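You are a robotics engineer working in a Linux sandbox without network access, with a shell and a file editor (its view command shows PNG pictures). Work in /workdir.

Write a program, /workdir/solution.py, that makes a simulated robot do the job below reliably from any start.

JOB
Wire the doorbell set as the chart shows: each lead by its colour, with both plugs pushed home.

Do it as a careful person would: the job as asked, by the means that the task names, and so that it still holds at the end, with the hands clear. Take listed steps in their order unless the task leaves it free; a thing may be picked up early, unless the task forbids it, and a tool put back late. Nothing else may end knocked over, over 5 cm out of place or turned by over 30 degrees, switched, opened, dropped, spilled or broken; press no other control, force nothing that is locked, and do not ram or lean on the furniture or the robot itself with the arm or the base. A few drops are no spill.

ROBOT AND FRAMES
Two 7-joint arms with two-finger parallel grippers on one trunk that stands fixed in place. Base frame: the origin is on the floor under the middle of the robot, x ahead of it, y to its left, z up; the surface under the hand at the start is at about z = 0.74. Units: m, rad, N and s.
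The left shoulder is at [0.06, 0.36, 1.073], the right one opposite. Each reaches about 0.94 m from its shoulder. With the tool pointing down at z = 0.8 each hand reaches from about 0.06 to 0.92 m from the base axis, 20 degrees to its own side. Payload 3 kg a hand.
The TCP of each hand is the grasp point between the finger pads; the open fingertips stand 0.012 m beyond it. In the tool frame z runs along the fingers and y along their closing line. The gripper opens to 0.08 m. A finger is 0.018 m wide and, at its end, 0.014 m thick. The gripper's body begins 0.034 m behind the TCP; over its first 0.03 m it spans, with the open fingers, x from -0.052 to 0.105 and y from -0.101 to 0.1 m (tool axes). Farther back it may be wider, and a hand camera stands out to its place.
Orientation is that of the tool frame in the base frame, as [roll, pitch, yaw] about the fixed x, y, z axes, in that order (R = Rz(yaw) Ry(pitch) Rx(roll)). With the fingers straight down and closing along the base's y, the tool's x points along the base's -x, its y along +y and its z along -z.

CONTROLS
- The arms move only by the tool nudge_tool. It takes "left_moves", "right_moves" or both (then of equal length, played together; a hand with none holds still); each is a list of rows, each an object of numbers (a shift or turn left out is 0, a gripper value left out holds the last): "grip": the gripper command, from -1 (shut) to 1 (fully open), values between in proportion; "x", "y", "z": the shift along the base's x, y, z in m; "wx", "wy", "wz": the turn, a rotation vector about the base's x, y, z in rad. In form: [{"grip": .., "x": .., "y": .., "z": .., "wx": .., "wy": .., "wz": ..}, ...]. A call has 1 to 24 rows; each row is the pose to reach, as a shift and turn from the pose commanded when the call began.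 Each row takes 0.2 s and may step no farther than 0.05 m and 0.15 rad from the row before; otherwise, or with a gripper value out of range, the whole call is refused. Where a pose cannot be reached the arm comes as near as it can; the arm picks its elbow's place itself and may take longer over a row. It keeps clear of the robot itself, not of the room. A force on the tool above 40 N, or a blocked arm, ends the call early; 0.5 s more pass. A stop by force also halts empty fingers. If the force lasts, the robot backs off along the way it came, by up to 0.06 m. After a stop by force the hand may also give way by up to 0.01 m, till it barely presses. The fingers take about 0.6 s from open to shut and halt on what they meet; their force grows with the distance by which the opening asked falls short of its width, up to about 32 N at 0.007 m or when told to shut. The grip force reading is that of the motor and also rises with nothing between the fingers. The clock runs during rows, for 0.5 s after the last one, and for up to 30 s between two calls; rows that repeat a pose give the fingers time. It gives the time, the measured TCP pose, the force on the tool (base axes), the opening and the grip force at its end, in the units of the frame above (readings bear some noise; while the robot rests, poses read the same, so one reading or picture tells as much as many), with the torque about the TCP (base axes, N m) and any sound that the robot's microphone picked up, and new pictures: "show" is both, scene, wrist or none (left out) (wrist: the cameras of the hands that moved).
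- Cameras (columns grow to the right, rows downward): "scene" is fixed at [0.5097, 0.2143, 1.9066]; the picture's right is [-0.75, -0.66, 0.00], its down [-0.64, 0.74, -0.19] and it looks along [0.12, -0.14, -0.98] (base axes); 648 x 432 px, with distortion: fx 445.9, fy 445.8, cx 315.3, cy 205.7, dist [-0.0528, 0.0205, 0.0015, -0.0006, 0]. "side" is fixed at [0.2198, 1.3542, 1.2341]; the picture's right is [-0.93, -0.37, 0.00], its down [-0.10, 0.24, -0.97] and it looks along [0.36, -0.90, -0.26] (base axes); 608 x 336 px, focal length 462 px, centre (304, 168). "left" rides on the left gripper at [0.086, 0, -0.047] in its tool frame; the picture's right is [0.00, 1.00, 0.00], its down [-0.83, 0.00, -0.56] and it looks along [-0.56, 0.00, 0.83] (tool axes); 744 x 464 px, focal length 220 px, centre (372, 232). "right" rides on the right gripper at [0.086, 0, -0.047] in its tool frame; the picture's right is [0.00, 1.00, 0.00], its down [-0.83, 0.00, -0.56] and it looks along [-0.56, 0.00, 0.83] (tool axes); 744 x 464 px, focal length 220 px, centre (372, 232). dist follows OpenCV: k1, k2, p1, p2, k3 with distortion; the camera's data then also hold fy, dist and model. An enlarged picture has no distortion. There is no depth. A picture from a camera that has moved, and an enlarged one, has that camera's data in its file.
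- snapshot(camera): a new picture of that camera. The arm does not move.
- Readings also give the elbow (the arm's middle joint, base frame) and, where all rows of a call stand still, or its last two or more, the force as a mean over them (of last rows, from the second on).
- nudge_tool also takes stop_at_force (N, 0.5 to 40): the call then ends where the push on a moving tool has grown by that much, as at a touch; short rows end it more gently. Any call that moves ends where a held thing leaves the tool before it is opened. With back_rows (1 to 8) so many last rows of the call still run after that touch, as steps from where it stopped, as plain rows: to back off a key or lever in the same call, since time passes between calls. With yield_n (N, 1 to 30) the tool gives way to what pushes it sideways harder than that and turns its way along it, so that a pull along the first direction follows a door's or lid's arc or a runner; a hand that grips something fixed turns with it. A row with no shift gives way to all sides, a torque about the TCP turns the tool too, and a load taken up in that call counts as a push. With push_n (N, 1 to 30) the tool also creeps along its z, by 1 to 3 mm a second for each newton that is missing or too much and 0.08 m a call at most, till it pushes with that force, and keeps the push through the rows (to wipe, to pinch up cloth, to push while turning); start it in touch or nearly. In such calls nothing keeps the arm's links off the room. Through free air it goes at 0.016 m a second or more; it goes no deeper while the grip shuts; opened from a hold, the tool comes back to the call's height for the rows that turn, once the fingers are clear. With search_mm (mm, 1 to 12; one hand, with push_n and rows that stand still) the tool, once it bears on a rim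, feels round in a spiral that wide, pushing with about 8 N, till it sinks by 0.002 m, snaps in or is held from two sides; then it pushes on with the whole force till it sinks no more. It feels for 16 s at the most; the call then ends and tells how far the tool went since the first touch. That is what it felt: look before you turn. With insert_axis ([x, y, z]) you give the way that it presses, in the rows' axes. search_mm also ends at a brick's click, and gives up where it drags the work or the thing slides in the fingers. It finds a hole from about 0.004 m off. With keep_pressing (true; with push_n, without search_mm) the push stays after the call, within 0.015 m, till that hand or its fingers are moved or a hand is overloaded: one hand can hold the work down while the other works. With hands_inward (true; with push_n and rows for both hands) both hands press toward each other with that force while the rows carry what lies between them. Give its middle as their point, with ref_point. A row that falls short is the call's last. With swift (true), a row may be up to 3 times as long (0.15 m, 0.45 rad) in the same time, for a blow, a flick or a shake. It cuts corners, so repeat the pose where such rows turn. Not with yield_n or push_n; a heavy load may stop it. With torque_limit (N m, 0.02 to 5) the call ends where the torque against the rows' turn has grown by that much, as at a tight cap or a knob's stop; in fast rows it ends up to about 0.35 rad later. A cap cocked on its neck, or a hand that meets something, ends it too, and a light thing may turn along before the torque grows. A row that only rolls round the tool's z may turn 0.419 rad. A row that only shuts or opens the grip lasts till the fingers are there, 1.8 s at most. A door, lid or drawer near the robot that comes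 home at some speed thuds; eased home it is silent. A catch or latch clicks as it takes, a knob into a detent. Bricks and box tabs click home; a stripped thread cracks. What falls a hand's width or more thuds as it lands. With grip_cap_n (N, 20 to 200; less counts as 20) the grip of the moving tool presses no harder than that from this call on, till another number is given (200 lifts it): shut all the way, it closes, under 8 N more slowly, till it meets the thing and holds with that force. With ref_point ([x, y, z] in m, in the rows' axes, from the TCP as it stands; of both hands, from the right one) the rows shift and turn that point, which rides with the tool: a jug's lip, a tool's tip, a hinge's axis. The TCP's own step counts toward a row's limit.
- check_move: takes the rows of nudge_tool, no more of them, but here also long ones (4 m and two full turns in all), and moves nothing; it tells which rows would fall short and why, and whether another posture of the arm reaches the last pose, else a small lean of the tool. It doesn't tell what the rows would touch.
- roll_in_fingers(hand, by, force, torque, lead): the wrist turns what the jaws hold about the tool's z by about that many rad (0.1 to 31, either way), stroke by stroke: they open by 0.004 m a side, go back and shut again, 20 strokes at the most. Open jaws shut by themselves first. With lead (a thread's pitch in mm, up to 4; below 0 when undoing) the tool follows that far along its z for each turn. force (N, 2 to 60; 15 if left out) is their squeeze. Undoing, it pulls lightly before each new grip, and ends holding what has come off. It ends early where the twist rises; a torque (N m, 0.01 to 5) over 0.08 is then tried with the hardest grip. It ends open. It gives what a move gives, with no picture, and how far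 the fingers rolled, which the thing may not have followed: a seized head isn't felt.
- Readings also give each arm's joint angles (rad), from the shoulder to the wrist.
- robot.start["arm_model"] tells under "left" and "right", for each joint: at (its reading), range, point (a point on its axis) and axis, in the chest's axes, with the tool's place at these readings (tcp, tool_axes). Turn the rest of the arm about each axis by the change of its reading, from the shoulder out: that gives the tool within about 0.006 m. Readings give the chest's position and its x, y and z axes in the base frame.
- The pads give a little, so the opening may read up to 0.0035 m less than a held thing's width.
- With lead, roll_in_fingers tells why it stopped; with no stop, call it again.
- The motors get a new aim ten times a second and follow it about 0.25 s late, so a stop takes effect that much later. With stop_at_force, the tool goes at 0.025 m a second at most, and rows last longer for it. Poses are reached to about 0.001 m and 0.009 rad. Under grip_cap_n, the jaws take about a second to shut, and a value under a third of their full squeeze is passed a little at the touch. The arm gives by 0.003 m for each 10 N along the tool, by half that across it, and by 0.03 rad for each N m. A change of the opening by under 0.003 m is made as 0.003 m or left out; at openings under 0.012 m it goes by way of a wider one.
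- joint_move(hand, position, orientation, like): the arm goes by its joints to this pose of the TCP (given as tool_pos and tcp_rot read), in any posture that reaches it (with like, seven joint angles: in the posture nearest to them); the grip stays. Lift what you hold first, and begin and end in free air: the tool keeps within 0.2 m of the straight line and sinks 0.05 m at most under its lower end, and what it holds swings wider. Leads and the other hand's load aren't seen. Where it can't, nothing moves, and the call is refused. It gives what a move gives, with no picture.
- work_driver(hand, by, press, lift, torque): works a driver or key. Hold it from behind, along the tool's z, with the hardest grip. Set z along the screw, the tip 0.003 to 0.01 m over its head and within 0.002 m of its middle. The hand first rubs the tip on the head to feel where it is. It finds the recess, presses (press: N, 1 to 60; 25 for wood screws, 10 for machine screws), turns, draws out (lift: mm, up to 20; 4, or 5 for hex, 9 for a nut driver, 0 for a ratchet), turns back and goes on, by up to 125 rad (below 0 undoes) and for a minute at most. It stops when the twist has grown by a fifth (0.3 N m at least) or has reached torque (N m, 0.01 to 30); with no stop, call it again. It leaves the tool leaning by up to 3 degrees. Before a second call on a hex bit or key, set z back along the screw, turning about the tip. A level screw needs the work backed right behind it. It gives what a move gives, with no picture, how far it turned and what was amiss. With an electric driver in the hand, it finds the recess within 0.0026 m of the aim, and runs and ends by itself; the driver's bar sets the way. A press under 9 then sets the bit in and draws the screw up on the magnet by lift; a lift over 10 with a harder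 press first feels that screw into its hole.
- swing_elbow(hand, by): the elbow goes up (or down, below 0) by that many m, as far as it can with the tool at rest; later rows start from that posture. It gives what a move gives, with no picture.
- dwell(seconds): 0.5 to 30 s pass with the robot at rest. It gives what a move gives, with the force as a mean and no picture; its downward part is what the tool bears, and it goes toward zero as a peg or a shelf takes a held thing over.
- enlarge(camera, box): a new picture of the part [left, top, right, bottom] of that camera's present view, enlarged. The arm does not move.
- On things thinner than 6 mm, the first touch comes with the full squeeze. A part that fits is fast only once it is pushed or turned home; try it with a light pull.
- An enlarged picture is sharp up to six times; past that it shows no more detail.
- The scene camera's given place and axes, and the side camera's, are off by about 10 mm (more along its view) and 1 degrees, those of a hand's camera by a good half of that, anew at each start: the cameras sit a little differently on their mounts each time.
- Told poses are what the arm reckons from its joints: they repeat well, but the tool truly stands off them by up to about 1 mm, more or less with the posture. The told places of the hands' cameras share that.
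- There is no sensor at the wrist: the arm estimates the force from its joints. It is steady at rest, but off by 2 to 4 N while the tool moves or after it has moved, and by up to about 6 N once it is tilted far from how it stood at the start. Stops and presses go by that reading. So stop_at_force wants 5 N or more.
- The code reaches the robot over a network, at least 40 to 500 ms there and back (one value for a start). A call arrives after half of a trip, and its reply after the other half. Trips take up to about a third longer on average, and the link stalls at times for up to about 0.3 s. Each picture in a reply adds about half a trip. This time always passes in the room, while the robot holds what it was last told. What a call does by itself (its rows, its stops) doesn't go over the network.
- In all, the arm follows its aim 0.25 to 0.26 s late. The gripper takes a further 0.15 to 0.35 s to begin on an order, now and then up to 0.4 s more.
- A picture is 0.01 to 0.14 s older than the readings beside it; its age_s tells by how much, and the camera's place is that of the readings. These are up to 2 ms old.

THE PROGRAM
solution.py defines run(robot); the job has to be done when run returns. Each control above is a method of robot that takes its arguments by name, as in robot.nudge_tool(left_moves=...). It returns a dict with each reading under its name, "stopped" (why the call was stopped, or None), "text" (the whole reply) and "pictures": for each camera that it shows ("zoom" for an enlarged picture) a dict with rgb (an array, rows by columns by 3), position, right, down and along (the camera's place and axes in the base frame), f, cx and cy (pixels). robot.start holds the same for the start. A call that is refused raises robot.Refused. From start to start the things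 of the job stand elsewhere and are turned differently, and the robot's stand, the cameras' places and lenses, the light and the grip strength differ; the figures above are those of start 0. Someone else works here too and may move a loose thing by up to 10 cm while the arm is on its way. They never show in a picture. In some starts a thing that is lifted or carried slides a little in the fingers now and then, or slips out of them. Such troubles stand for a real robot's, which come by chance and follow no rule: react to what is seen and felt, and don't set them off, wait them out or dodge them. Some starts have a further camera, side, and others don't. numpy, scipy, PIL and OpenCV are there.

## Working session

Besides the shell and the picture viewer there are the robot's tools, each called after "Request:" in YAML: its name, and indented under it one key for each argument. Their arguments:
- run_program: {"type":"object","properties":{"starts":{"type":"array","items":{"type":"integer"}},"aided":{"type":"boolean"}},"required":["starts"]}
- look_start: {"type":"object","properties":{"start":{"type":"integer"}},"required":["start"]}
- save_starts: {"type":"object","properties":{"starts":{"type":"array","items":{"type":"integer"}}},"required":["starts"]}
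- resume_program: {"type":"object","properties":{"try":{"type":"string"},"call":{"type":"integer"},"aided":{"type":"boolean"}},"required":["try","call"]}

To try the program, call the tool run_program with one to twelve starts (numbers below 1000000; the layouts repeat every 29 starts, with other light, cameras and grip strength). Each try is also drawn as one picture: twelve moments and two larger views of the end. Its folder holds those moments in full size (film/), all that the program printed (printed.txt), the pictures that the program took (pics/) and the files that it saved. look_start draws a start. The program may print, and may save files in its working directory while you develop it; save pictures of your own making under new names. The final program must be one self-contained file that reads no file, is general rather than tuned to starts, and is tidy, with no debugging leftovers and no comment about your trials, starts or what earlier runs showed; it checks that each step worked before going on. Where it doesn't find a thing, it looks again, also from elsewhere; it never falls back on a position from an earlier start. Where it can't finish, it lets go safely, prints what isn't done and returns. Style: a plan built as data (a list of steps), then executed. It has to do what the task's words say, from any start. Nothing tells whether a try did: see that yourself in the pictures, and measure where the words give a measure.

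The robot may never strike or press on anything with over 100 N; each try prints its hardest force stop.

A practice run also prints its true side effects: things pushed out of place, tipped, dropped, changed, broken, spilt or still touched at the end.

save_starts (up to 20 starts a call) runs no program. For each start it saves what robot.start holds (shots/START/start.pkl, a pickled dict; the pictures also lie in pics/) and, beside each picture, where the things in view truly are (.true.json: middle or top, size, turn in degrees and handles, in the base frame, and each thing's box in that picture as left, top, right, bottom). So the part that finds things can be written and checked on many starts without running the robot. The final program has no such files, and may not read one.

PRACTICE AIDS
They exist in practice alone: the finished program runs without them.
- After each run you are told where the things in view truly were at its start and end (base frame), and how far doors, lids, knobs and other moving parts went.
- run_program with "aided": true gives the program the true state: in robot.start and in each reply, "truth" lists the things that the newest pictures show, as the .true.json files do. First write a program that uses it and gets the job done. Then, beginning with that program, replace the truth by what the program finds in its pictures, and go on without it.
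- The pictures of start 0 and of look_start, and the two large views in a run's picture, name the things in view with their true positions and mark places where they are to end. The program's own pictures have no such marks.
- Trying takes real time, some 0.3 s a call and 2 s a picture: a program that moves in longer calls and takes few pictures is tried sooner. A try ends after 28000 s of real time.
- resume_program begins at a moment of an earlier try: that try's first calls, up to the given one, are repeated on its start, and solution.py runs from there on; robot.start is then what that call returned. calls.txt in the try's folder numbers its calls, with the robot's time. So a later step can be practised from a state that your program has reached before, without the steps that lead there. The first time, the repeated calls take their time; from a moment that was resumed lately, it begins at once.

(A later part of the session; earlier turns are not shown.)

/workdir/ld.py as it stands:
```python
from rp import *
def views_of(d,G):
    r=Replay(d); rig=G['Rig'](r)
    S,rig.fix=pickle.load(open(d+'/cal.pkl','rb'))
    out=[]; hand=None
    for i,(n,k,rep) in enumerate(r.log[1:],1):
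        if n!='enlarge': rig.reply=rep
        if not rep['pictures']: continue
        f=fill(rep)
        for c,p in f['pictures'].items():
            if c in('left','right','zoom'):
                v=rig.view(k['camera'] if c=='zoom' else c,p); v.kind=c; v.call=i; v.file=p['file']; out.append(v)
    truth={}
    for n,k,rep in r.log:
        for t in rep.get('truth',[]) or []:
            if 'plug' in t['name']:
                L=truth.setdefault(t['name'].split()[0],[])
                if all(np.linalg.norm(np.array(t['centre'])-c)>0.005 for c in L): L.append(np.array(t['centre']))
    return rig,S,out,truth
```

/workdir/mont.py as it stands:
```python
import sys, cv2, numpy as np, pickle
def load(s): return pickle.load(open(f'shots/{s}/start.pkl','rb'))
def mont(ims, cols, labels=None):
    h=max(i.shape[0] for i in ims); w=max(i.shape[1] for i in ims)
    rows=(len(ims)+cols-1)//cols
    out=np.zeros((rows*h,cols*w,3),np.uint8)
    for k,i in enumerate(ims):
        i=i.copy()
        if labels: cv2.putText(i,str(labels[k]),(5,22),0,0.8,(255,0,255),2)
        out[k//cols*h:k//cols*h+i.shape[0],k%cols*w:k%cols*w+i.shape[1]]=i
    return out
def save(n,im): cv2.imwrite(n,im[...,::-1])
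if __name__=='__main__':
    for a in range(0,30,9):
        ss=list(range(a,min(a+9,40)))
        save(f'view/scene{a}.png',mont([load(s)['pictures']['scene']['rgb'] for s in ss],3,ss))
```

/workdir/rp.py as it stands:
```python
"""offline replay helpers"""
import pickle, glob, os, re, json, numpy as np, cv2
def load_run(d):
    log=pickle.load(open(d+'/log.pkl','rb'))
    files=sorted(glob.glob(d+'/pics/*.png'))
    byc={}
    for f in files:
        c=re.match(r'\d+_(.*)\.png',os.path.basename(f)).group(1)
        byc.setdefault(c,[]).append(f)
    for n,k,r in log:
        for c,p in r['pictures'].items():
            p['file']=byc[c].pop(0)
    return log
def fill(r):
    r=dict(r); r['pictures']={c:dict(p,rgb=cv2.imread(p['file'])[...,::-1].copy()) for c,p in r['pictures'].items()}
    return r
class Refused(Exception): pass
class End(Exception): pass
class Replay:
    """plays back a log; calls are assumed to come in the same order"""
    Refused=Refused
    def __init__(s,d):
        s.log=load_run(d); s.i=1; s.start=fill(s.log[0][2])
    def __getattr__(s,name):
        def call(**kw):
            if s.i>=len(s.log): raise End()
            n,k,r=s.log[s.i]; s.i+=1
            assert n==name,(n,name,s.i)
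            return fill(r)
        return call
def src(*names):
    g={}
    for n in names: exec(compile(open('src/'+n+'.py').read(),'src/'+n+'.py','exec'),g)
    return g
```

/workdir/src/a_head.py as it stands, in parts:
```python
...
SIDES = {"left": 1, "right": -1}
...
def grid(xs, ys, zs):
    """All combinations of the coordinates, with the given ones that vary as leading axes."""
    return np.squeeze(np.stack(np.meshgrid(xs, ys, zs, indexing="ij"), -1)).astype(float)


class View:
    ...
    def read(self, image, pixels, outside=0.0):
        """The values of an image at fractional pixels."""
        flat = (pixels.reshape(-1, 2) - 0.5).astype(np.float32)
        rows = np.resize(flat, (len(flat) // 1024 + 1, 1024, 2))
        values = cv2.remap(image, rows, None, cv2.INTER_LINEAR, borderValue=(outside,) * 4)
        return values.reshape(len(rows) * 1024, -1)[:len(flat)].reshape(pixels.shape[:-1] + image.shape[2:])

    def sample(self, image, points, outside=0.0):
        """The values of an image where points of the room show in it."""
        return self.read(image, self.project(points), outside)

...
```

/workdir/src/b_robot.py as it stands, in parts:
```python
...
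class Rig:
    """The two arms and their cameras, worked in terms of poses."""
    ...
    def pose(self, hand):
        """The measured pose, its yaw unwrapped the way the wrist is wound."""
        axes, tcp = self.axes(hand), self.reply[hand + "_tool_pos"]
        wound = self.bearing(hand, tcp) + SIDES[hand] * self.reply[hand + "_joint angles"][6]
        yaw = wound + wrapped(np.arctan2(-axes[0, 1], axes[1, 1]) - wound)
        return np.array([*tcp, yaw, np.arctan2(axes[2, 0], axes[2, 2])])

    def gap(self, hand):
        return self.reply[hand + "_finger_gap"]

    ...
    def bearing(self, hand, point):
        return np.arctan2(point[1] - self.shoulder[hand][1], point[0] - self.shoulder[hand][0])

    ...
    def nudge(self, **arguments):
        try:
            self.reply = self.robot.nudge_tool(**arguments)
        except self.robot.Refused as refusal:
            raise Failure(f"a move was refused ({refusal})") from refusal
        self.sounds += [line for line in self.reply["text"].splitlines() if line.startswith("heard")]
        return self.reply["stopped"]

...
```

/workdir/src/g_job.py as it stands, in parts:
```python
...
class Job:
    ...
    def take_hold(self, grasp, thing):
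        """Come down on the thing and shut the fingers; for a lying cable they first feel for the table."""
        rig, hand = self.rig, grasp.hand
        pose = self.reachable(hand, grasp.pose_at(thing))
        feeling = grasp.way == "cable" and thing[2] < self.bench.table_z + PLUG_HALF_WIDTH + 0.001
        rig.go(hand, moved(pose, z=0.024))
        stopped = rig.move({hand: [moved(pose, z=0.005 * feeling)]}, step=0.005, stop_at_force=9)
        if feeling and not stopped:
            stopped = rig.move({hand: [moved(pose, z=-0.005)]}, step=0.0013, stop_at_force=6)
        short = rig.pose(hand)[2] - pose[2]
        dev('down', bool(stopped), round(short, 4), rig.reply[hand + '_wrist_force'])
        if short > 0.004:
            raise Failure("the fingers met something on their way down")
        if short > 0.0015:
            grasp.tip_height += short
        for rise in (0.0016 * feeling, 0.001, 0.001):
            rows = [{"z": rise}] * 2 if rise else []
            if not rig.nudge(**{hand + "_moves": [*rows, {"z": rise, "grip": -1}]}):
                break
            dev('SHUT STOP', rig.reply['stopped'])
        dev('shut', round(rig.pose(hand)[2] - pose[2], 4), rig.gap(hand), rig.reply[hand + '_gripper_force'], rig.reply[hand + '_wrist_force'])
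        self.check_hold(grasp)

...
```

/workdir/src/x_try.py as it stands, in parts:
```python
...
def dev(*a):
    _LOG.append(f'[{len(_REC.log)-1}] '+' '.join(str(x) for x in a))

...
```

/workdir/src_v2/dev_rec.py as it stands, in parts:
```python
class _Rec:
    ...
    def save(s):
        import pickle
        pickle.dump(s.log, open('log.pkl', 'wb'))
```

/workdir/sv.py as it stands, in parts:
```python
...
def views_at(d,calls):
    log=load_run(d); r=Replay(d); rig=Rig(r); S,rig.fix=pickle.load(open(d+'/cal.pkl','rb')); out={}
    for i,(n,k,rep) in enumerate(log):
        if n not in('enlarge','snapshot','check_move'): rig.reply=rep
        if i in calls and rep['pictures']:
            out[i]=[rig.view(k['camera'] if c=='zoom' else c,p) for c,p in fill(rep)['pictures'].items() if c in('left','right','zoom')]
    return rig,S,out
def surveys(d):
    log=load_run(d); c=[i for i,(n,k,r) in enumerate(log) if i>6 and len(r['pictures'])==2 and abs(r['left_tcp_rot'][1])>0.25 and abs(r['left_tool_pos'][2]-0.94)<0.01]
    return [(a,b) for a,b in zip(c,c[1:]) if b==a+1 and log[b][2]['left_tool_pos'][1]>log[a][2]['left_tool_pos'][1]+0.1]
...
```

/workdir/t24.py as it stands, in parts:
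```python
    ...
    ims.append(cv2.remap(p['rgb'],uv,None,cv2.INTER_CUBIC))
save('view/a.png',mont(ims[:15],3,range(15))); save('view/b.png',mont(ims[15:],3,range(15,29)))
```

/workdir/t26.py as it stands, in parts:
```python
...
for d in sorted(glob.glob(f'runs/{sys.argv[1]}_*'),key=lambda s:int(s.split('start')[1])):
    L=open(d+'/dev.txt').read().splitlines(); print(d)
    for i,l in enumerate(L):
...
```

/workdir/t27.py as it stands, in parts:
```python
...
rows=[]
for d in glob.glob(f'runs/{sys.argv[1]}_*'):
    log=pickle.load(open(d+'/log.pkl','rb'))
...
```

View /workdir/view/a.png

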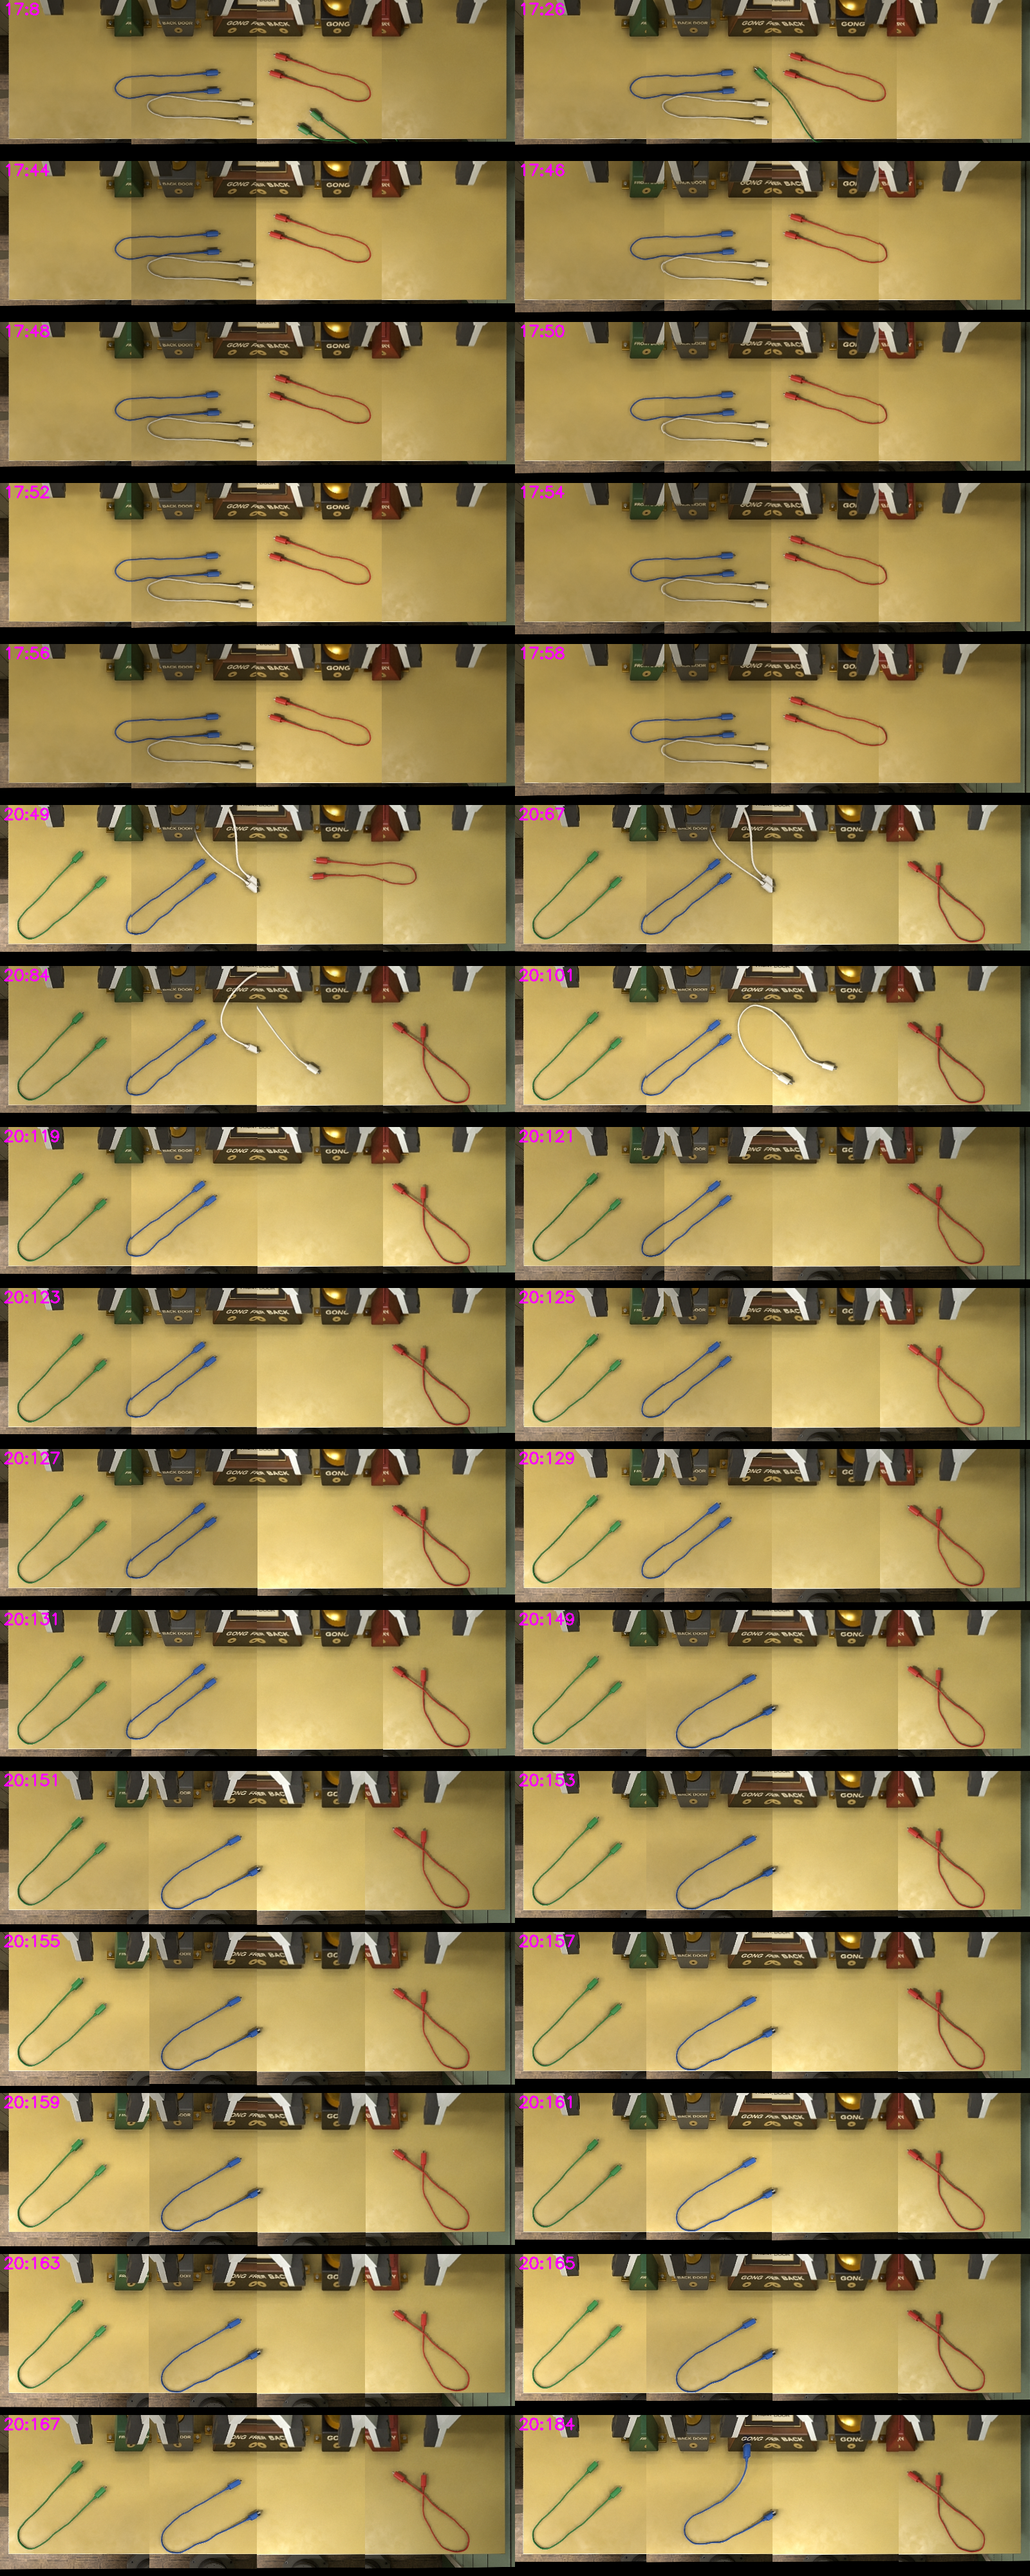

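```bash
cd /workdir && cat > t30.py <<'E'
"""t30.py NNN regex [starts]: before/after crops of the acts whose dev line matches"""
from sv import *
import glob,re
ims=[];labs=[]
for d in sorted(glob.glob(f'runs/{sys.argv[1]}_*'),key=lambda s:int(s.split('start')[1])):
    if len(sys.argv)>3 and d.split('start')[1] not in sys.argv[3].split(','): continue
    log=load_run(d); sv=surveys(d); L=open(d+'/dev.txt').read().splitlines()
    for l in L:
        if '# ' in l and re.search(sys.argv[2],l):
            c=int(l[1:l.index(']')]); bef=[p for p in sv if p[1]<=c][-1]; aft=[p for p in sv if p[1]>c]
            if not aft: continue
            aft=aft[0]; rig,S,out=views_at(d,[*bef,*aft]); X=S[:,0].mean();Y=S[:,1].mean()
            held=[(r[h+'_tool_pos'],r[h+'_tcp_rot']) for n,k,r in log[c:aft[0]] if n=='nudge_tool' for h in SIDES if r[h+'_finger_gap']>0.001 and r[h+'_gripper_force']>5]
            nums=[float(x) for x in re.findall(r'-?\d+\.\d*',l[l.index('[',2):])[:2]]
            yc=np.mean([nums[1]]+[p[0][1] for p in held[-1:]]); res=0.002; pair=[]
            for p in (bef,aft):
                vs=out[p[0]]+out[p[1]]; P=grid(np.arange(X+0.05,X-0.33,-res),np.arange(yc+0.38,yc-0.38,-res),0.745)
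                a=np.array([v.sample(v.rgb,P) for v in vs]); dist=np.array([np.abs(P[...,1]-v.origin[1]) for v in vs])
                im=np.take_along_axis(a,np.argmin(dist,0)[None,...,None],0)[0].astype('u1').copy()
                px=lambda q:(int((yc+0.38-q[1])/res),int((X+0.05-q[0])/res))
                if held:
                    if p==bef: cv2.arrowedLine(im,px(held[0][0]),px(held[-1][0]),(255,0,255),1)
                    else: cv2.circle(im,px(held[-1][0]),4,(255,0,255),1)
                pair.append(im[:190,:380])
            ims.append(np.hstack([pair[0],np.zeros((190,3,3),'u1'),pair[1],np.full((190,8,3),255,'u1')])); labs.append(f'{d.split("start")[1]}:{c}')
print(len(ims)); save('view/a.png',mont(ims[:20],2,labs[:20]))
if len(ims)>20: save('view/b.png',mont(ims[20:40],2,labs[20:40]))
E
python t30.py 012 drag; for s in runs/012_*; do echo $s $(grep -c '# haul' $s/dev.txt) $(grep -c '# drag' $s/dev.txt) $(grep -cE '# (blue|red|green|white)' $s/dev.txt) U$(grep -c UNW $s/dev.txt); grep -E 'FAIL|STOP|GAVE|pop|search|Trace' $s/dev.txt | grep -v 'not to be seen\|get at the white' | cut -c1-130| uniq -f1; done
```

```text
15
runs/012_start0 4 2 13 U0
[123] FAIL the fingers met something on their way down
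[317] search ['heard: snap'] [  1.173  -0.854   1.908  23.07  -38.952] [-2.5, -1.3, -1.1] stopped in row 10 (right hand): it sank 
runs/012_start1 8 3 10 U0
[40] FAIL the lead is caught (stopped in row 22 (right hand): the arm was blocked; the commanded pose is now the measured one)
[59] FAIL the lead is caught (stopped in row 5 (right hand): the arm was blocked (forearm on something outside); the commanded pos
[109] FAIL the fingers met something on their way down
[307] search [] [ -3.674   1.649  -1.059 -30.961 -20.985] [-2.5, -1.6, -2.3] stopped in row 10 (left hand): it sank and bears agai
[307] FAIL the plug did not snap in
runs/012_start11 6 0 14 U0
[177] FAIL the white plug was not seen clearly
runs/012_start17 7 2 9 U0
[58] GAVE UP lay_out ['green']
[71] FAIL the lead is caught (stopped in row 22 (right hand): the arm was blocked (forearm on something outside); the commanded po
[90] FAIL the lead is caught (stopped in row 5 (right hand): the arm was blocked (forearm on something outside); the commanded pos
[229] FAIL the white plug lies otherwise than it seemed
[256] FAIL the fingers met something on their way down
[307] GAVE UP lay_out ['green']
[335] GAVE UP wire ['green']
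[591] GAVE UP secure [{'blue': (5, 1), 'green': (4, 7), 'red': (3, 0), 'white': (2, 6)}]
runs/012_start20 4 3 11 U0
[131] GAVE UP lay_out ['white']
[247] GAVE UP wire ['white']
[305] FAIL the lead is not squarely between the fingers
[319] carried None 0.0036 [-1.2, 0.6, 0.4] ['heard: snap', 'heard: pop']
[334] carried None 0.0146 [-1.8, 0.6, 1.5] ['heard: snap', 'heard: pop']
[347] FAIL the lead is not squarely between the fingers
[398] carried None 0.0032 [-2.1, 0.5, 0.3] ['heard: pop']
[413] carried None 0.014 [-1.6, 0.2, 2.5] ['heard: pop']
[467] FAIL the lead is not squarely between the fingers
[613] GAVE UP secure [{'blue': (5, 1), 'green': (4, 7), 'red': (3, 0), 'white': (2, 6)}]
runs/012_start23 8 2 14 U0
[265] carried None 0.0031 [-3.1, 0.8, 0.8] ['heard: snap', 'heard: pop']
[279] FAIL the lead is not squarely between the fingers
[283] FAIL no hand can get at the green plug
[295] carried None 0.0034 [-1.0, -1.8, 2.5] ['heard: snap', 'heard: pop']
[310] carried None 0.0139 [-0.5, -0.4, 2.0] ['heard: snap', 'heard: pop']
[459] FAIL the lead is not squarely between the fingers
runs/012_start27 7 0 12 U0
[124] FAIL the blue plug lies otherwise than it seemed
[164] FAIL the white plug lies otherwise than it seemed
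runs/012_start3 5 1 13 U1
runs/012_start4 5 0 15 U0
[156] FAIL the fingers met something on their way down
[168] carried None 0.0027 [0.2, 0.9, 0.0] ['heard: snap', 'heard: pop']
[183] carried None 0.0141 [-2.3, 0.4, -0.8] ['heard: snap', 'heard: pop']
[221] search ['heard: snap'] [  2.052  -0.807   1.959   9.66  -14.982] [-2.1, 1.6, -2.1] stopped in row 10 (right hand): it sank a
[256] search [] [  1.452  -0.509  -0.341 -19.001 -45.924] [-1.0, 0.3, -1.3] stopped in row 10 (left hand): it sank and bears again
[256] FAIL the plug did not snap in
[326] FAIL the lead is not squarely between the fingers
runs/012_start5 7 0 12 U0
[15] FAIL the fingers met something on their way down
[155] FAIL the white plug was not seen clearly
runs/012_start7 4 1 14 U0
[106] FAIL the fingers met something on their way down
[229] FAIL the green plug lies otherwise than it seemed
runs/012_start8 6 1 23 U0
[33] FAIL the right hand cannot reach there
[238] carried None 0.0023 [0.2, -0.4, 0.0] ['heard: snap', 'heard: pop']
[252] carried None 0.0289 [0.0, -1.0, -0.2] ['heard: snap', 'heard: pop']
[267] carried None 0.014 [-1.7, 0.6, 0.2] ['heard: snap', 'heard: pop']
[364] FAIL the lead is not squarely between the fingers
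```

View /workdir/view/a.png

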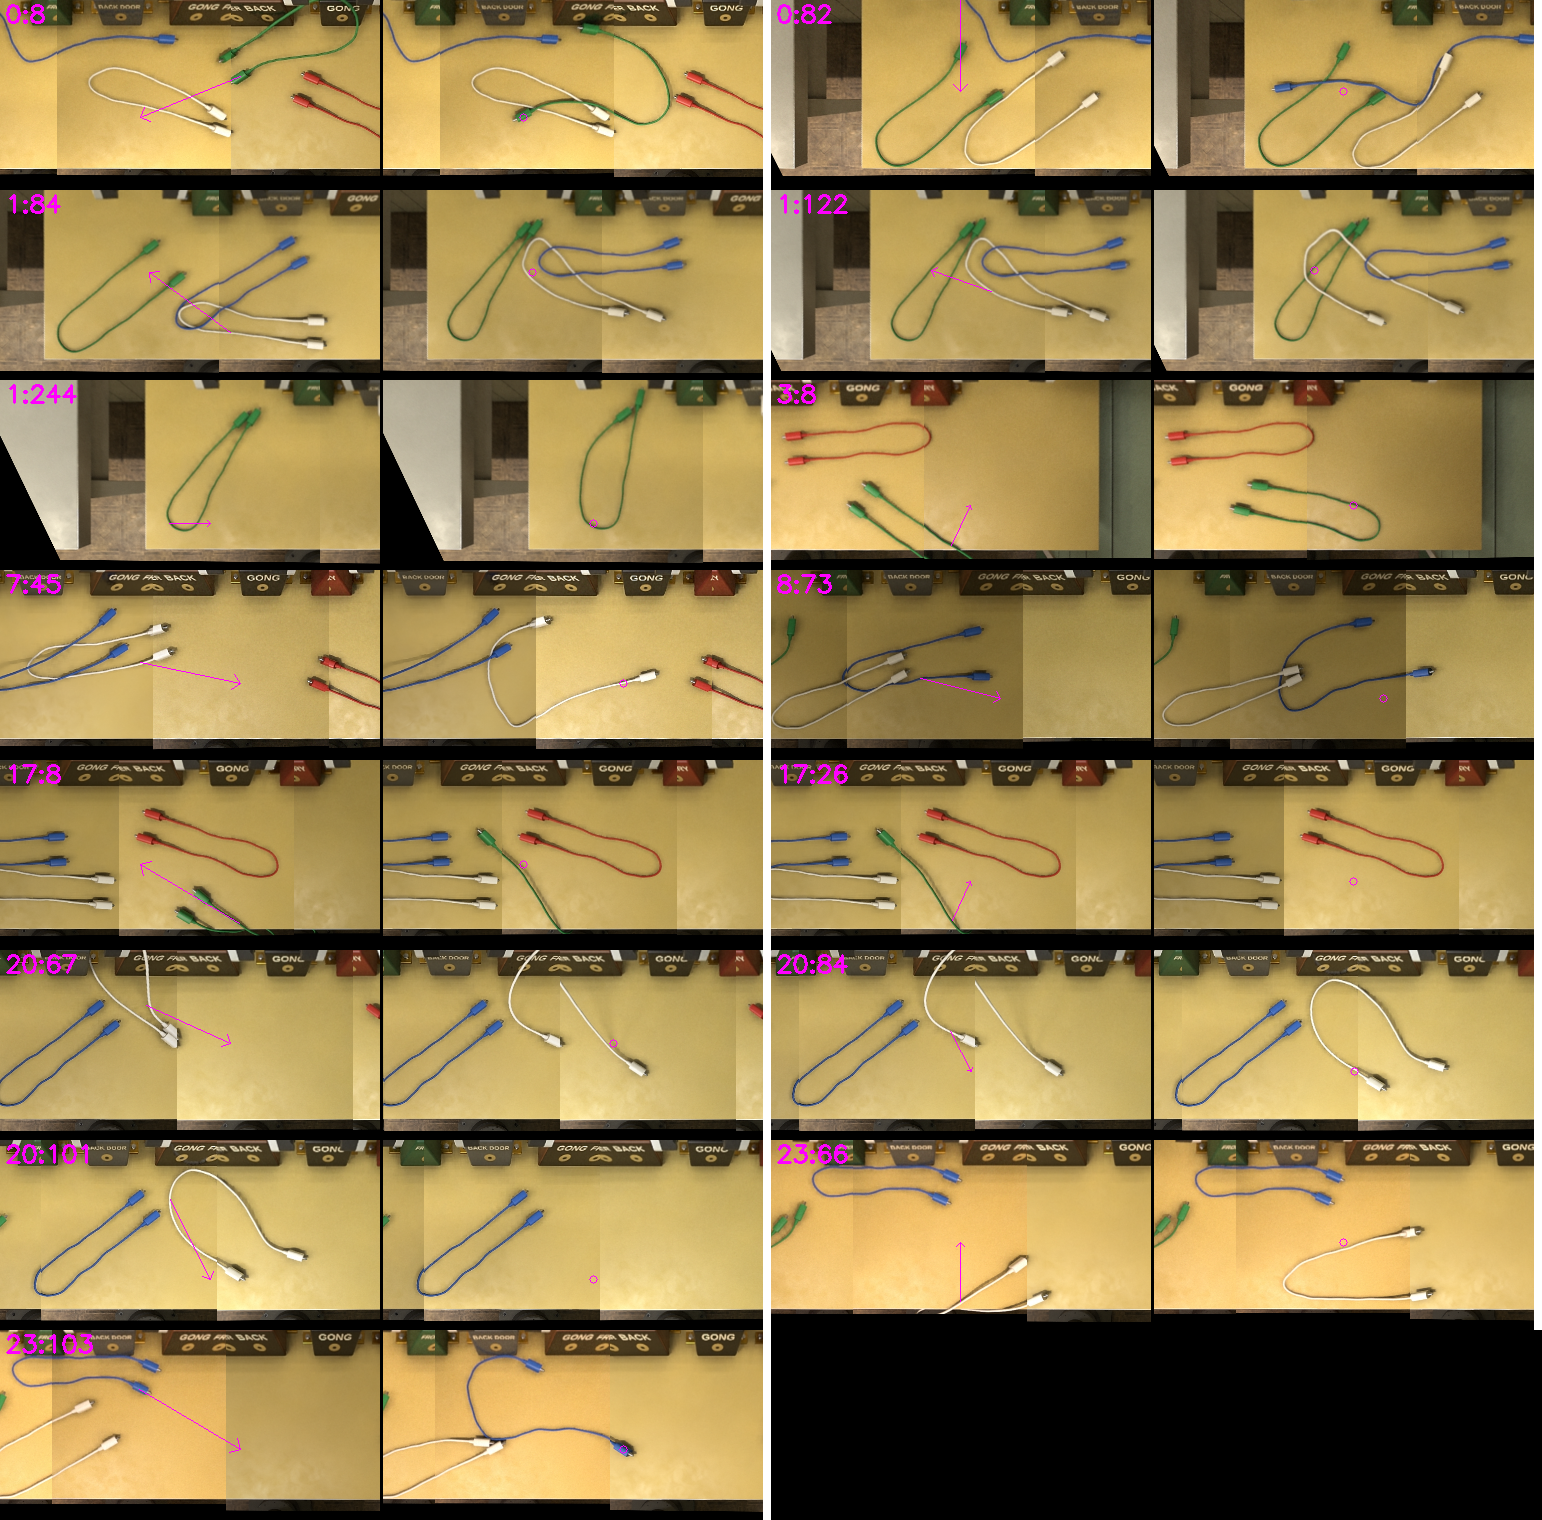

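```bash
cd /workdir && cat jl.py | head -20; python - <<'E'
import pickle,numpy as np
np.set_printoptions(precision=2,suppress=True,linewidth=200)
for d,rs in (('012_start17',[(68,73),(86,92)]),('012_start1',[(37,42),(56,60)])):
    log=pickle.load(open(f'runs/{d}/log.pkl','rb'))
    for a,b in rs:
        for i in range(a,b):
            n,k,r=log[i]
            if n=='nudge_tool': print(d[-2:],i,np.array(r['right_tool_pos']),np.array(r['right_tcp_rot']),np.array(r['right_joint angles']),np.array(r['right_elbow']),np.array(r['right_wrist_force']),(r['stopped'] or '')[:20])
E
```

```text
"""jl.py run from to : calls with poses"""
from rp import *
import sys
np.set_printoptions(precision=2, suppress=True, linewidth=200)
log=pickle.load(open(sys.argv[1]+'/log.pkl','rb'))
for i in range(int(sys.argv[2]),int(sys.argv[3])+1):
    n,k,r=log[i]
    if n=='enlarge': continue
    for h in('left','right'):
        if h+'_moves' in k or k.get('hand')==h:
            print(i,h[0],len(k.get(h+'_moves',[])),np.round(r[h+'_tool_pos'],3).tolist(),np.array(r[h+'_tcp_rot']),'j',np.array(r[h+'_joint angles']),'F',r[h+'_wrist_force'],r[h+'_finger_gap'],(r['stopped'] or '')[:90])
17 68 [ 0.61 -0.29  0.75] [-3.14  0.   -0.46] [-0.96  1.14  1.07  2.05 -1.36  0.95 -1.78] [ 0.29 -0.57  1.17] [-0.7 -0.5  1.4] 
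17 69 [ 0.66 -0.22  1.12] [ 3.14  0.   -0.54] [-0.92  0.83  1.59  1.67 -0.83  1.52 -1.85] [ 0.27 -0.49  1.29] [ 0.   0.6 -0.9] 
17 70 [ 0.65 -0.34  1.12] [ 3.14  0.   -0.68] [-1.21  0.84  1.67  1.77 -0.83  1.52 -1.89] [ 0.22 -0.55  1.29] [-0.8  1.2 -0.2] 
17 71 [ 0.55 -0.51  0.83] [-3.14 -0.01 -0.66] [-1.57  0.94  1.23  2.27 -1.23  0.94 -2.  ] [ 0.14 -0.63  1.24] [-1.   0.   1.1] stopped in row 22 (r
17 72 [ 0.55 -0.51  0.76] [-3.14 -0.01 -0.66] [-1.45  1.03  1.06  2.21 -1.36  0.87 -1.94] [ 0.17 -0.64  1.2 ] [-1.8 -0.7  0.2] 
17 86 [ 0.68 -0.18  1.12] [-3.14  0.35 -2.9 ] [-0.89  0.25  1.25  1.94 -0.36  0.8   0.29] [ 0.18 -0.39  1.37] [-1.5  0.1 -1. ] 
17 87 [ 0.67 -0.27  1.12] [-3.14  0.35 -0.53] [-0.82  0.92  1.48  1.36 -0.61  1.78 -2.04] [ 0.29 -0.49  1.26] [ 1.  -0.4  1.5] 
17 88 [ 0.67 -0.28  1.12] [ 3.14  0.35 -0.31] [-0.77  0.93  1.46  1.3  -0.66  1.88 -2.26] [ 0.3  -0.48  1.25] [ 1.6 -1.2 -0.1] 
17 89 [ 0.56 -0.47  0.82] [ 3.14  0.35 -0.31] [-1.34  1.14  1.24  1.99 -1.01  1.37 -2.41] [ 0.2  -0.63  1.18] [0.1 0.9 0.4] 
17 90 [ 0.54 -0.5   0.78] [ 3.14  0.35 -0.3 ] [-1.34  1.08  1.11  2.02 -1.01  1.25 -2.49] [ 0.2  -0.63  1.19] [ 1.5 -0.3  0. ] stopped in row 5 (ri
17 91 [ 0.54 -0.5   0.76] [ 3.14  0.35 -0.3 ] [-1.33  1.1   1.08  2.01 -1.03  1.23 -2.49] [ 0.2  -0.63  1.18] [1.5 0.9 0.6] 
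t1 37 [ 0.54 -0.38  0.75] [-3.14  0.   -0.7 ] [-1.26  1.05  1.08  2.29 -1.44  0.88 -1.59] [ 0.22 -0.62  1.2 ] [1.7 0.3 1.2] 
t1 38 [ 0.64 -0.32  1.12] [ 3.14  0.   -0.62] [-1.19  0.83  1.68  1.78 -0.82  1.51 -1.91] [ 0.22 -0.54  1.29] [ 2.5 -0.5  0.1] 
t1 39 [ 0.65 -0.34  1.12] [ 3.14 -0.   -0.6 ] [-1.22  0.84  1.67  1.77 -0.84  1.52 -1.97] [ 0.22 -0.55  1.29] [ 1.1 -0.7  0.4] 
t1 40 [ 0.55 -0.51  0.83] [-3.14  0.01 -0.58] [-1.57  0.94  1.25  2.26 -1.2   0.96 -2.09] [ 0.14 -0.63  1.24] [1.3 0.7 0.1] stopped in row 22 (r
t1 41 [ 0.55 -0.51  0.76] [-3.14  0.01 -0.58] [-1.45  1.04  1.07  2.2  -1.35  0.88 -2.02] [ 0.17 -0.64  1.2 ] [ 1.6 -0.8 -1.3] 
t1 56 [ 0.55 -0.52  0.75] [-3.14 -0.   -0.44] [-1.42  1.01  1.02  2.19 -1.34  0.83 -2.18] [ 0.17 -0.64  1.2 ] [1.2 0.  0.4] 
t1 57 [ 0.65 -0.34  1.12] [-3.14  0.   -0.46] [-1.24  0.68  1.6   1.79 -0.69  1.42 -2.19] [ 0.2  -0.52  1.32] [ 3.2 -0.1  0.5] 
t1 58 [ 0.54 -0.53  0.82] [-3.14  0.   -0.46] [-1.53  0.89  1.15  2.25 -1.18  0.88 -2.27] [ 0.14 -0.62  1.25] [0.5 0.7 0.4] 
t1 59 [ 0.52 -0.56  0.77] [ 3.14 -0.   -0.45] [-1.48  0.85  0.96  2.25 -1.2   0.73 -2.33] [ 0.15 -0.62  1.25] [0.6 0.7 0.8] stopped in row 5 (ri
```

View /workdir/runs/012_start17/film.png

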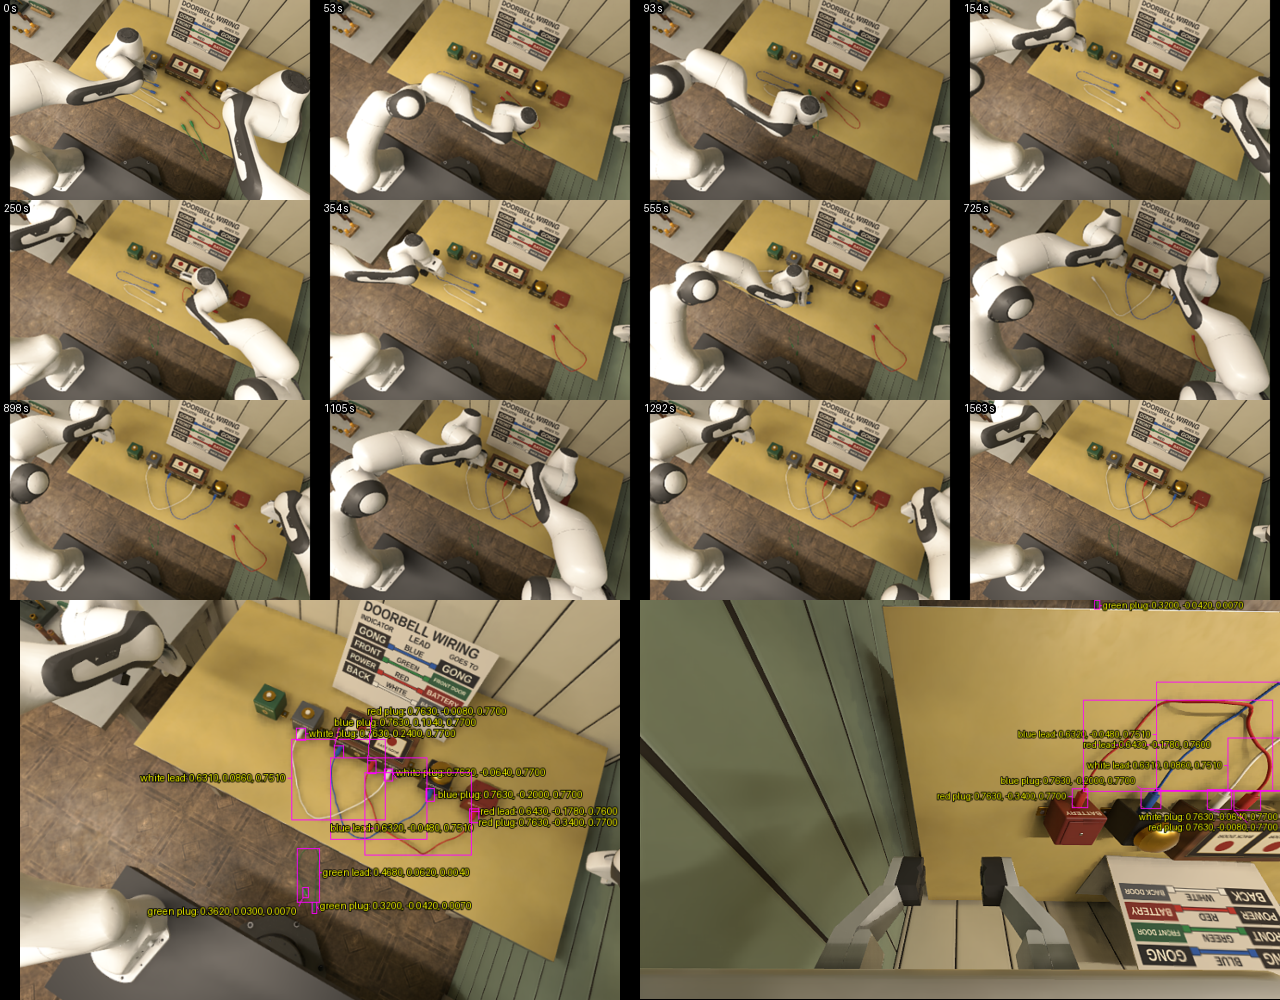

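```bash
cd /workdir && cat > t31.py <<'E'
from sv import *
import glob
np.set_printoptions(precision=2,suppress=True,linewidth=200)
rows=[]
for d in sorted(glob.glob('runs/01[12]_*')):
    log=pickle.load(open(d+'/log.pkl','rb')); S,_=pickle.load(open(d+'/cal.pkl','rb')); Y=S[:,1].mean()
    E=np.array([[r['right_elbow'][1]-Y,r['right_tool_pos'][1]-Y,r['left_elbow'][1]-Y] for n,k,r in log if 'right_elbow' in r])
    bl=[(i,r['stopped'][:30],round(r['right_elbow'][1]-Y,2)) for i,(n,k,r) in enumerate(log) if r.get('stopped') and 'blocked' in r['stopped']]
    print(d[5:],round(Y,2),round(S[0,0],2),E[:,0].min().round(2),E[:,1].min().round(2),E[:,2].max().round(2),bl)
    for n,k,r in log:
        if 'right_moves' in k and '012' in d:
            j=r['right_joint angles']; t=np.array(r['right_tool_pos'][:2])-[0.06,-0.36]; e=np.array(r['right_elbow'][:2])-[0.06,-0.36]
            rows.append((j[6],(t[0]*e[1]-t[1]*e[0])/np.linalg.norm(t),r['right_tool_pos'][2]))
R=np.array(rows)
for lo in np.arange(-3,3,0.4):
    m=(R[:,0]>=lo)&(R[:,0]<lo+0.4)
    if m.any(): print(round(lo,1),m.sum(),np.percentile(R[m,1],[0,10,50,90,100]))
# wall foot in floor plane
ims=[]
for s in (1,3,17,2,6,21):
    st=load(s); p=st['pictures']['scene']
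    xs,ys=np.meshgrid(np.arange(1.2,-0.4,-0.005),np.arange(0,-1.2,-0.005),indexing='ij')
    P=np.stack([xs,ys,0*xs],-1)-p['position']; Rm=np.column_stack([p['right'],p['down'],p['along']]); L=P@Rm
    uv=(L[...,:2]/L[...,2:]*p['f']+[p['cx'],p['cy']]).astype('f4'); im=cv2.remap(p['rgb'],uv,None,cv2.INTER_CUBIC)
    for y in (0.6,0.7,0.8,0.9): cv2.line(im,(int(y/0.005),200),(int(y/0.005),320),(255,0,255),1)
    ims.append(im)
save('view/a.png',mont(ims,6,(1,3,17,2,6,21)))
E
python t31.py
```

```text
011_start0 -0.03 0.78 -0.53 -0.57 0.68 []
011_start1 0.02 0.78 -0.56 -0.61 0.58 []
011_start11 -0.13 0.78 -0.53 -0.64 0.73 []
011_start17 0.02 0.78 -0.56 -0.59 0.64 []
011_start20 0.02 0.78 -0.55 -0.59 0.57 []
011_start23 -0.13 0.73 -0.49 -0.59 0.82 []
011_start27 -0.03 0.78 -0.54 -0.59 0.68 []
011_start3 -0.13 0.68 -0.51 -0.59 0.8 []
011_start4 -0.13 0.68 -0.51 -0.59 0.73 []
011_start5 -0.13 0.78 -0.48 -0.58 0.7 []
011_start7 -0.03 0.78 -0.53 -0.59 0.63 []
011_start8 -0.08 0.68 -0.55 -0.59 0.69 []
012_start0 -0.03 0.78 -0.64 -0.59 0.71 []
012_start1 0.02 0.78 -0.66 -0.64 0.67 [(40, 'stopped in row 22 (right hand)', np.float64(-0.65)), (59, 'stopped in row 5 (right hand):', np.float64(-0.64))]
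012_start11 -0.13 0.78 -0.51 -0.59 0.78 []
012_start17 0.02 0.78 -0.66 -0.6 0.6 [(71, 'stopped in row 22 (right hand)', np.float64(-0.65)), (90, 'stopped in row 5 (right hand):', np.float64(-0.65))]
012_start20 0.02 0.78 -0.58 -0.6 0.65 []
012_start23 -0.13 0.73 -0.5 -0.62 0.81 []
012_start27 -0.03 0.78 -0.58 -0.64 0.68 []
012_start3 -0.13 0.68 -0.51 -0.58 0.53 []
012_start4 -0.13 0.68 -0.52 -0.59 0.81 []
012_start5 -0.13 0.78 -0.54 -0.64 0.76 []
012_start7 -0.03 0.78 -0.57 -0.59 0.71 []
012_start8 -0.08 0.68 -0.59 -0.59 0.43 []
-3.0 12 [-0.25 -0.24 -0.22 -0.07 -0.06]
-2.6 75 [-0.27 -0.26 -0.2  -0.15 -0.12]
-2.2 57 [-0.26 -0.25 -0.23 -0.05  0.09]
-1.8 52 [-0.26 -0.25 -0.08 -0.01  0.02]
-1.4 61 [-0.2  -0.15 -0.09 -0.01  0.01]
-1.0 107 [-0.22 -0.18 -0.05  0.03  0.15]
-0.6 389 [-0.19 -0.06 -0.    0.05  0.12]
-0.2 742 [-0.27 -0.12 -0.02  0.04  0.12]
0.2 927 [-0.28 -0.13 -0.03  0.04  0.09]
0.6 289 [-0.22 -0.15 -0.04  0.    0.03]
1.0 58 [-0.26 -0.17 -0.11  0.01  0.08]
1.4 70 [-0.14 -0.1  -0.04 -0.    0.04]
1.8 111 [-0.19 -0.12 -0.01  0.06  0.11]
```

View /workdir/view/a.png

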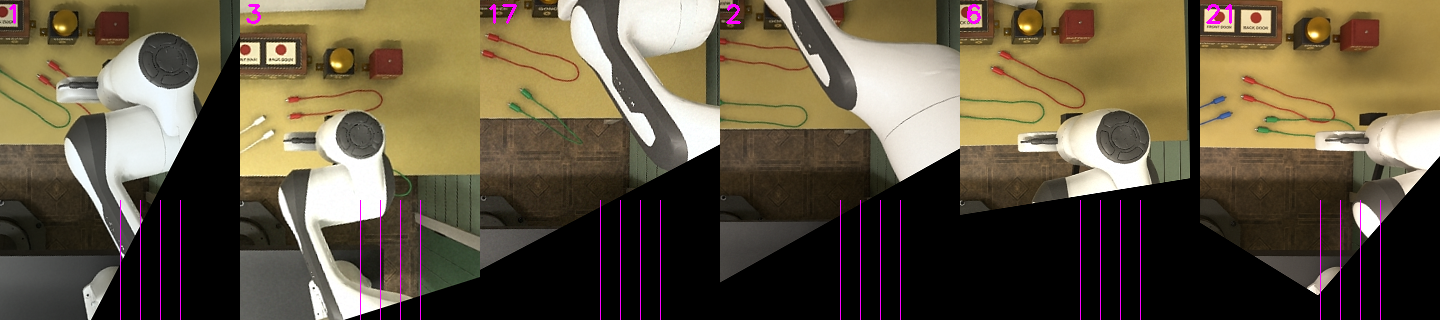

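```bash
cd /workdir && cat > t32.py <<'E'
from sv import *
import glob
np.set_printoptions(precision=2,suppress=True,linewidth=200)
rows=[]
for d in sorted(glob.glob('runs/012_*')):
    log=pickle.load(open(d+'/log.pkl','rb')); rig=Rig(Replay(d))
    for n,k,r in log:
        for h,s in SIDES.items():
          if h+'_moves' in k:
            rig.reply=r; p=rig.pose(h); j=r[h+'_joint angles']; t=p[:2]-rig.shoulder[h][:2]; e=np.array(r[h+'_elbow'][:2])-rig.shoulder[h][:2]
            if j[1]>-0.2: rows.append((s*(p[3]-rig.bearing(h,p)),s*(t[0]*e[1]-t[1]*e[0])/np.linalg.norm(t),p[2],(t@e)/(t@t),s,len(k[h+'_moves'])))
R=np.array(rows)
for lo in np.arange(-3.6,2,0.3):
    m=(R[:,0]>=lo)&(R[:,0]<lo+0.3)&(R[:,5]>3)
    print(round(lo,1),*[(int((m&q).sum()),np.percentile(R[m&q,1],[10,50,90,100]).round(2).tolist()) for q in (R[:,2]<0.9,R[:,2]>=0.9) if (m&q).any()], np.median(R[m,3]).round(2) if m.any() else '')
E
python t32.py; for s in 4 8 20 23; do awk '/# /{l=$0} /pop/&&!p{print FILENAME, l; print $0} {p=/pop/?1:(/# /?p:0)}' runs/012_start$s/dev.txt | head -2| cut -c1-170; done
```

```text
-3.6 (17, [0.22, 0.23, 0.25, 0.27]) (1, [0.24, 0.24, 0.24, 0.24]) 0.36
-3.3 (61, [0.08, 0.22, 0.26, 0.31]) 0.35
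-3.0 (45, [-0.05, 0.23, 0.26, 0.32]) (10, [0.12, 0.18, 0.2, 0.24]) 0.3
-2.7 (57, [0.04, 0.21, 0.27, 0.32]) (13, [0.01, 0.16, 0.19, 0.24]) 0.32
-2.4 (49, [-0.01, 0.21, 0.29, 0.3]) (14, [0.04, 0.14, 0.22, 0.3]) 0.32
-2.1 (38, [-0.02, 0.05, 0.2, 0.27]) (8, [0.19, 0.2, 0.22, 0.25]) 0.38
-1.8 (44, [-0.02, 0.07, 0.21, 0.22]) (2, [0.02, 0.06, 0.11, 0.12]) 0.4
-1.5 (64, [-0.02, 0.12, 0.17, 0.2]) (1, [0.14, 0.14, 0.14, 0.14]) 0.39
-1.2 (103, [-0.03, 0.07, 0.17, 0.23]) (3, [0.03, 0.11, 0.17, 0.19]) 0.38
-0.9 (128, [-0.03, 0.06, 0.22, 0.27]) (4, [0.12, 0.15, 0.2, 0.22]) 0.38
-0.6 (133, [-0.03, 0.13, 0.22, 0.28]) (374, [-0.04, 0.03, 0.13, 0.2]) 0.29
-0.3 (301, [-0.03, 0.04, 0.17, 0.26]) (777, [-0.04, 0.03, 0.11, 0.23]) 0.38
-0.0 (655, [-0.06, 0.01, 0.13, 0.23]) (712, [-0.0, 0.06, 0.13, 0.21]) 0.39
0.3 (688, [-0.08, -0.0, 0.09, 0.2]) (292, [-0.08, 0.02, 0.14, 0.2]) 0.39
0.6 (105, [-0.12, 0.08, 0.16, 0.2]) (10, [-0.01, 0.06, 0.1, 0.11]) 0.38
0.9 (60, [-0.01, 0.05, 0.13, 0.17]) (6, [0.02, 0.07, 0.12, 0.12]) 0.38
1.2 (74, [-0.07, 0.03, 0.09, 0.18]) (2, [0.07, 0.08, 0.09, 0.09]) 0.4
1.5 (55, [-0.08, -0.0, 0.1, 0.12]) (3, [-0.13, 0.02, 0.02, 0.02]) 0.4
1.8 (6, [-0.07, -0.04, 0.03, 0.06]) 0.42
runs/012_start4/dev.txt [159] # blue 5 t=401 [ 0.62  -0.33  -0.993] 8.3 right cable [ 0.005 -0.034] 1.0 0.0 [ 0.549 -0.38  -1.393]
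[168] carried None 0.0027 [0.2, 0.9, 0.0] ['heard: snap', 'heard: pop']
runs/012_start8/dev.txt [229] # green 4 t=538 [0.643 0.35  1.359] 10.6 left cable [-0.071  0.045] 4.5 0.0 [0.569 0.37  1.359]
[238] carried None 0.0023 [0.2, -0.4, 0.0] ['heard: snap', 'heard: pop']
runs/012_start20/dev.txt [309] # red 3 t=789 [ 0.743 -0.263  1.007] 8.6 right cable [-0.101  0.01 ] -0.4 0.0 [ 0.648 -0.005  1.407]
[319] carried None 0.0036 [-1.2, 0.6, 0.4] ['heard: snap', 'heard: pop']
runs/012_start23/dev.txt [256] # green 4 t=668 [0.66  0.285 1.251] 10.0 left cable [-0.06  -0.016] 4.5 0.0 [0.617 0.319 1.251]
[265] carried None 0.0031 [-3.1, 0.8, 0.8] ['heard: snap', 'heard: pop']
```

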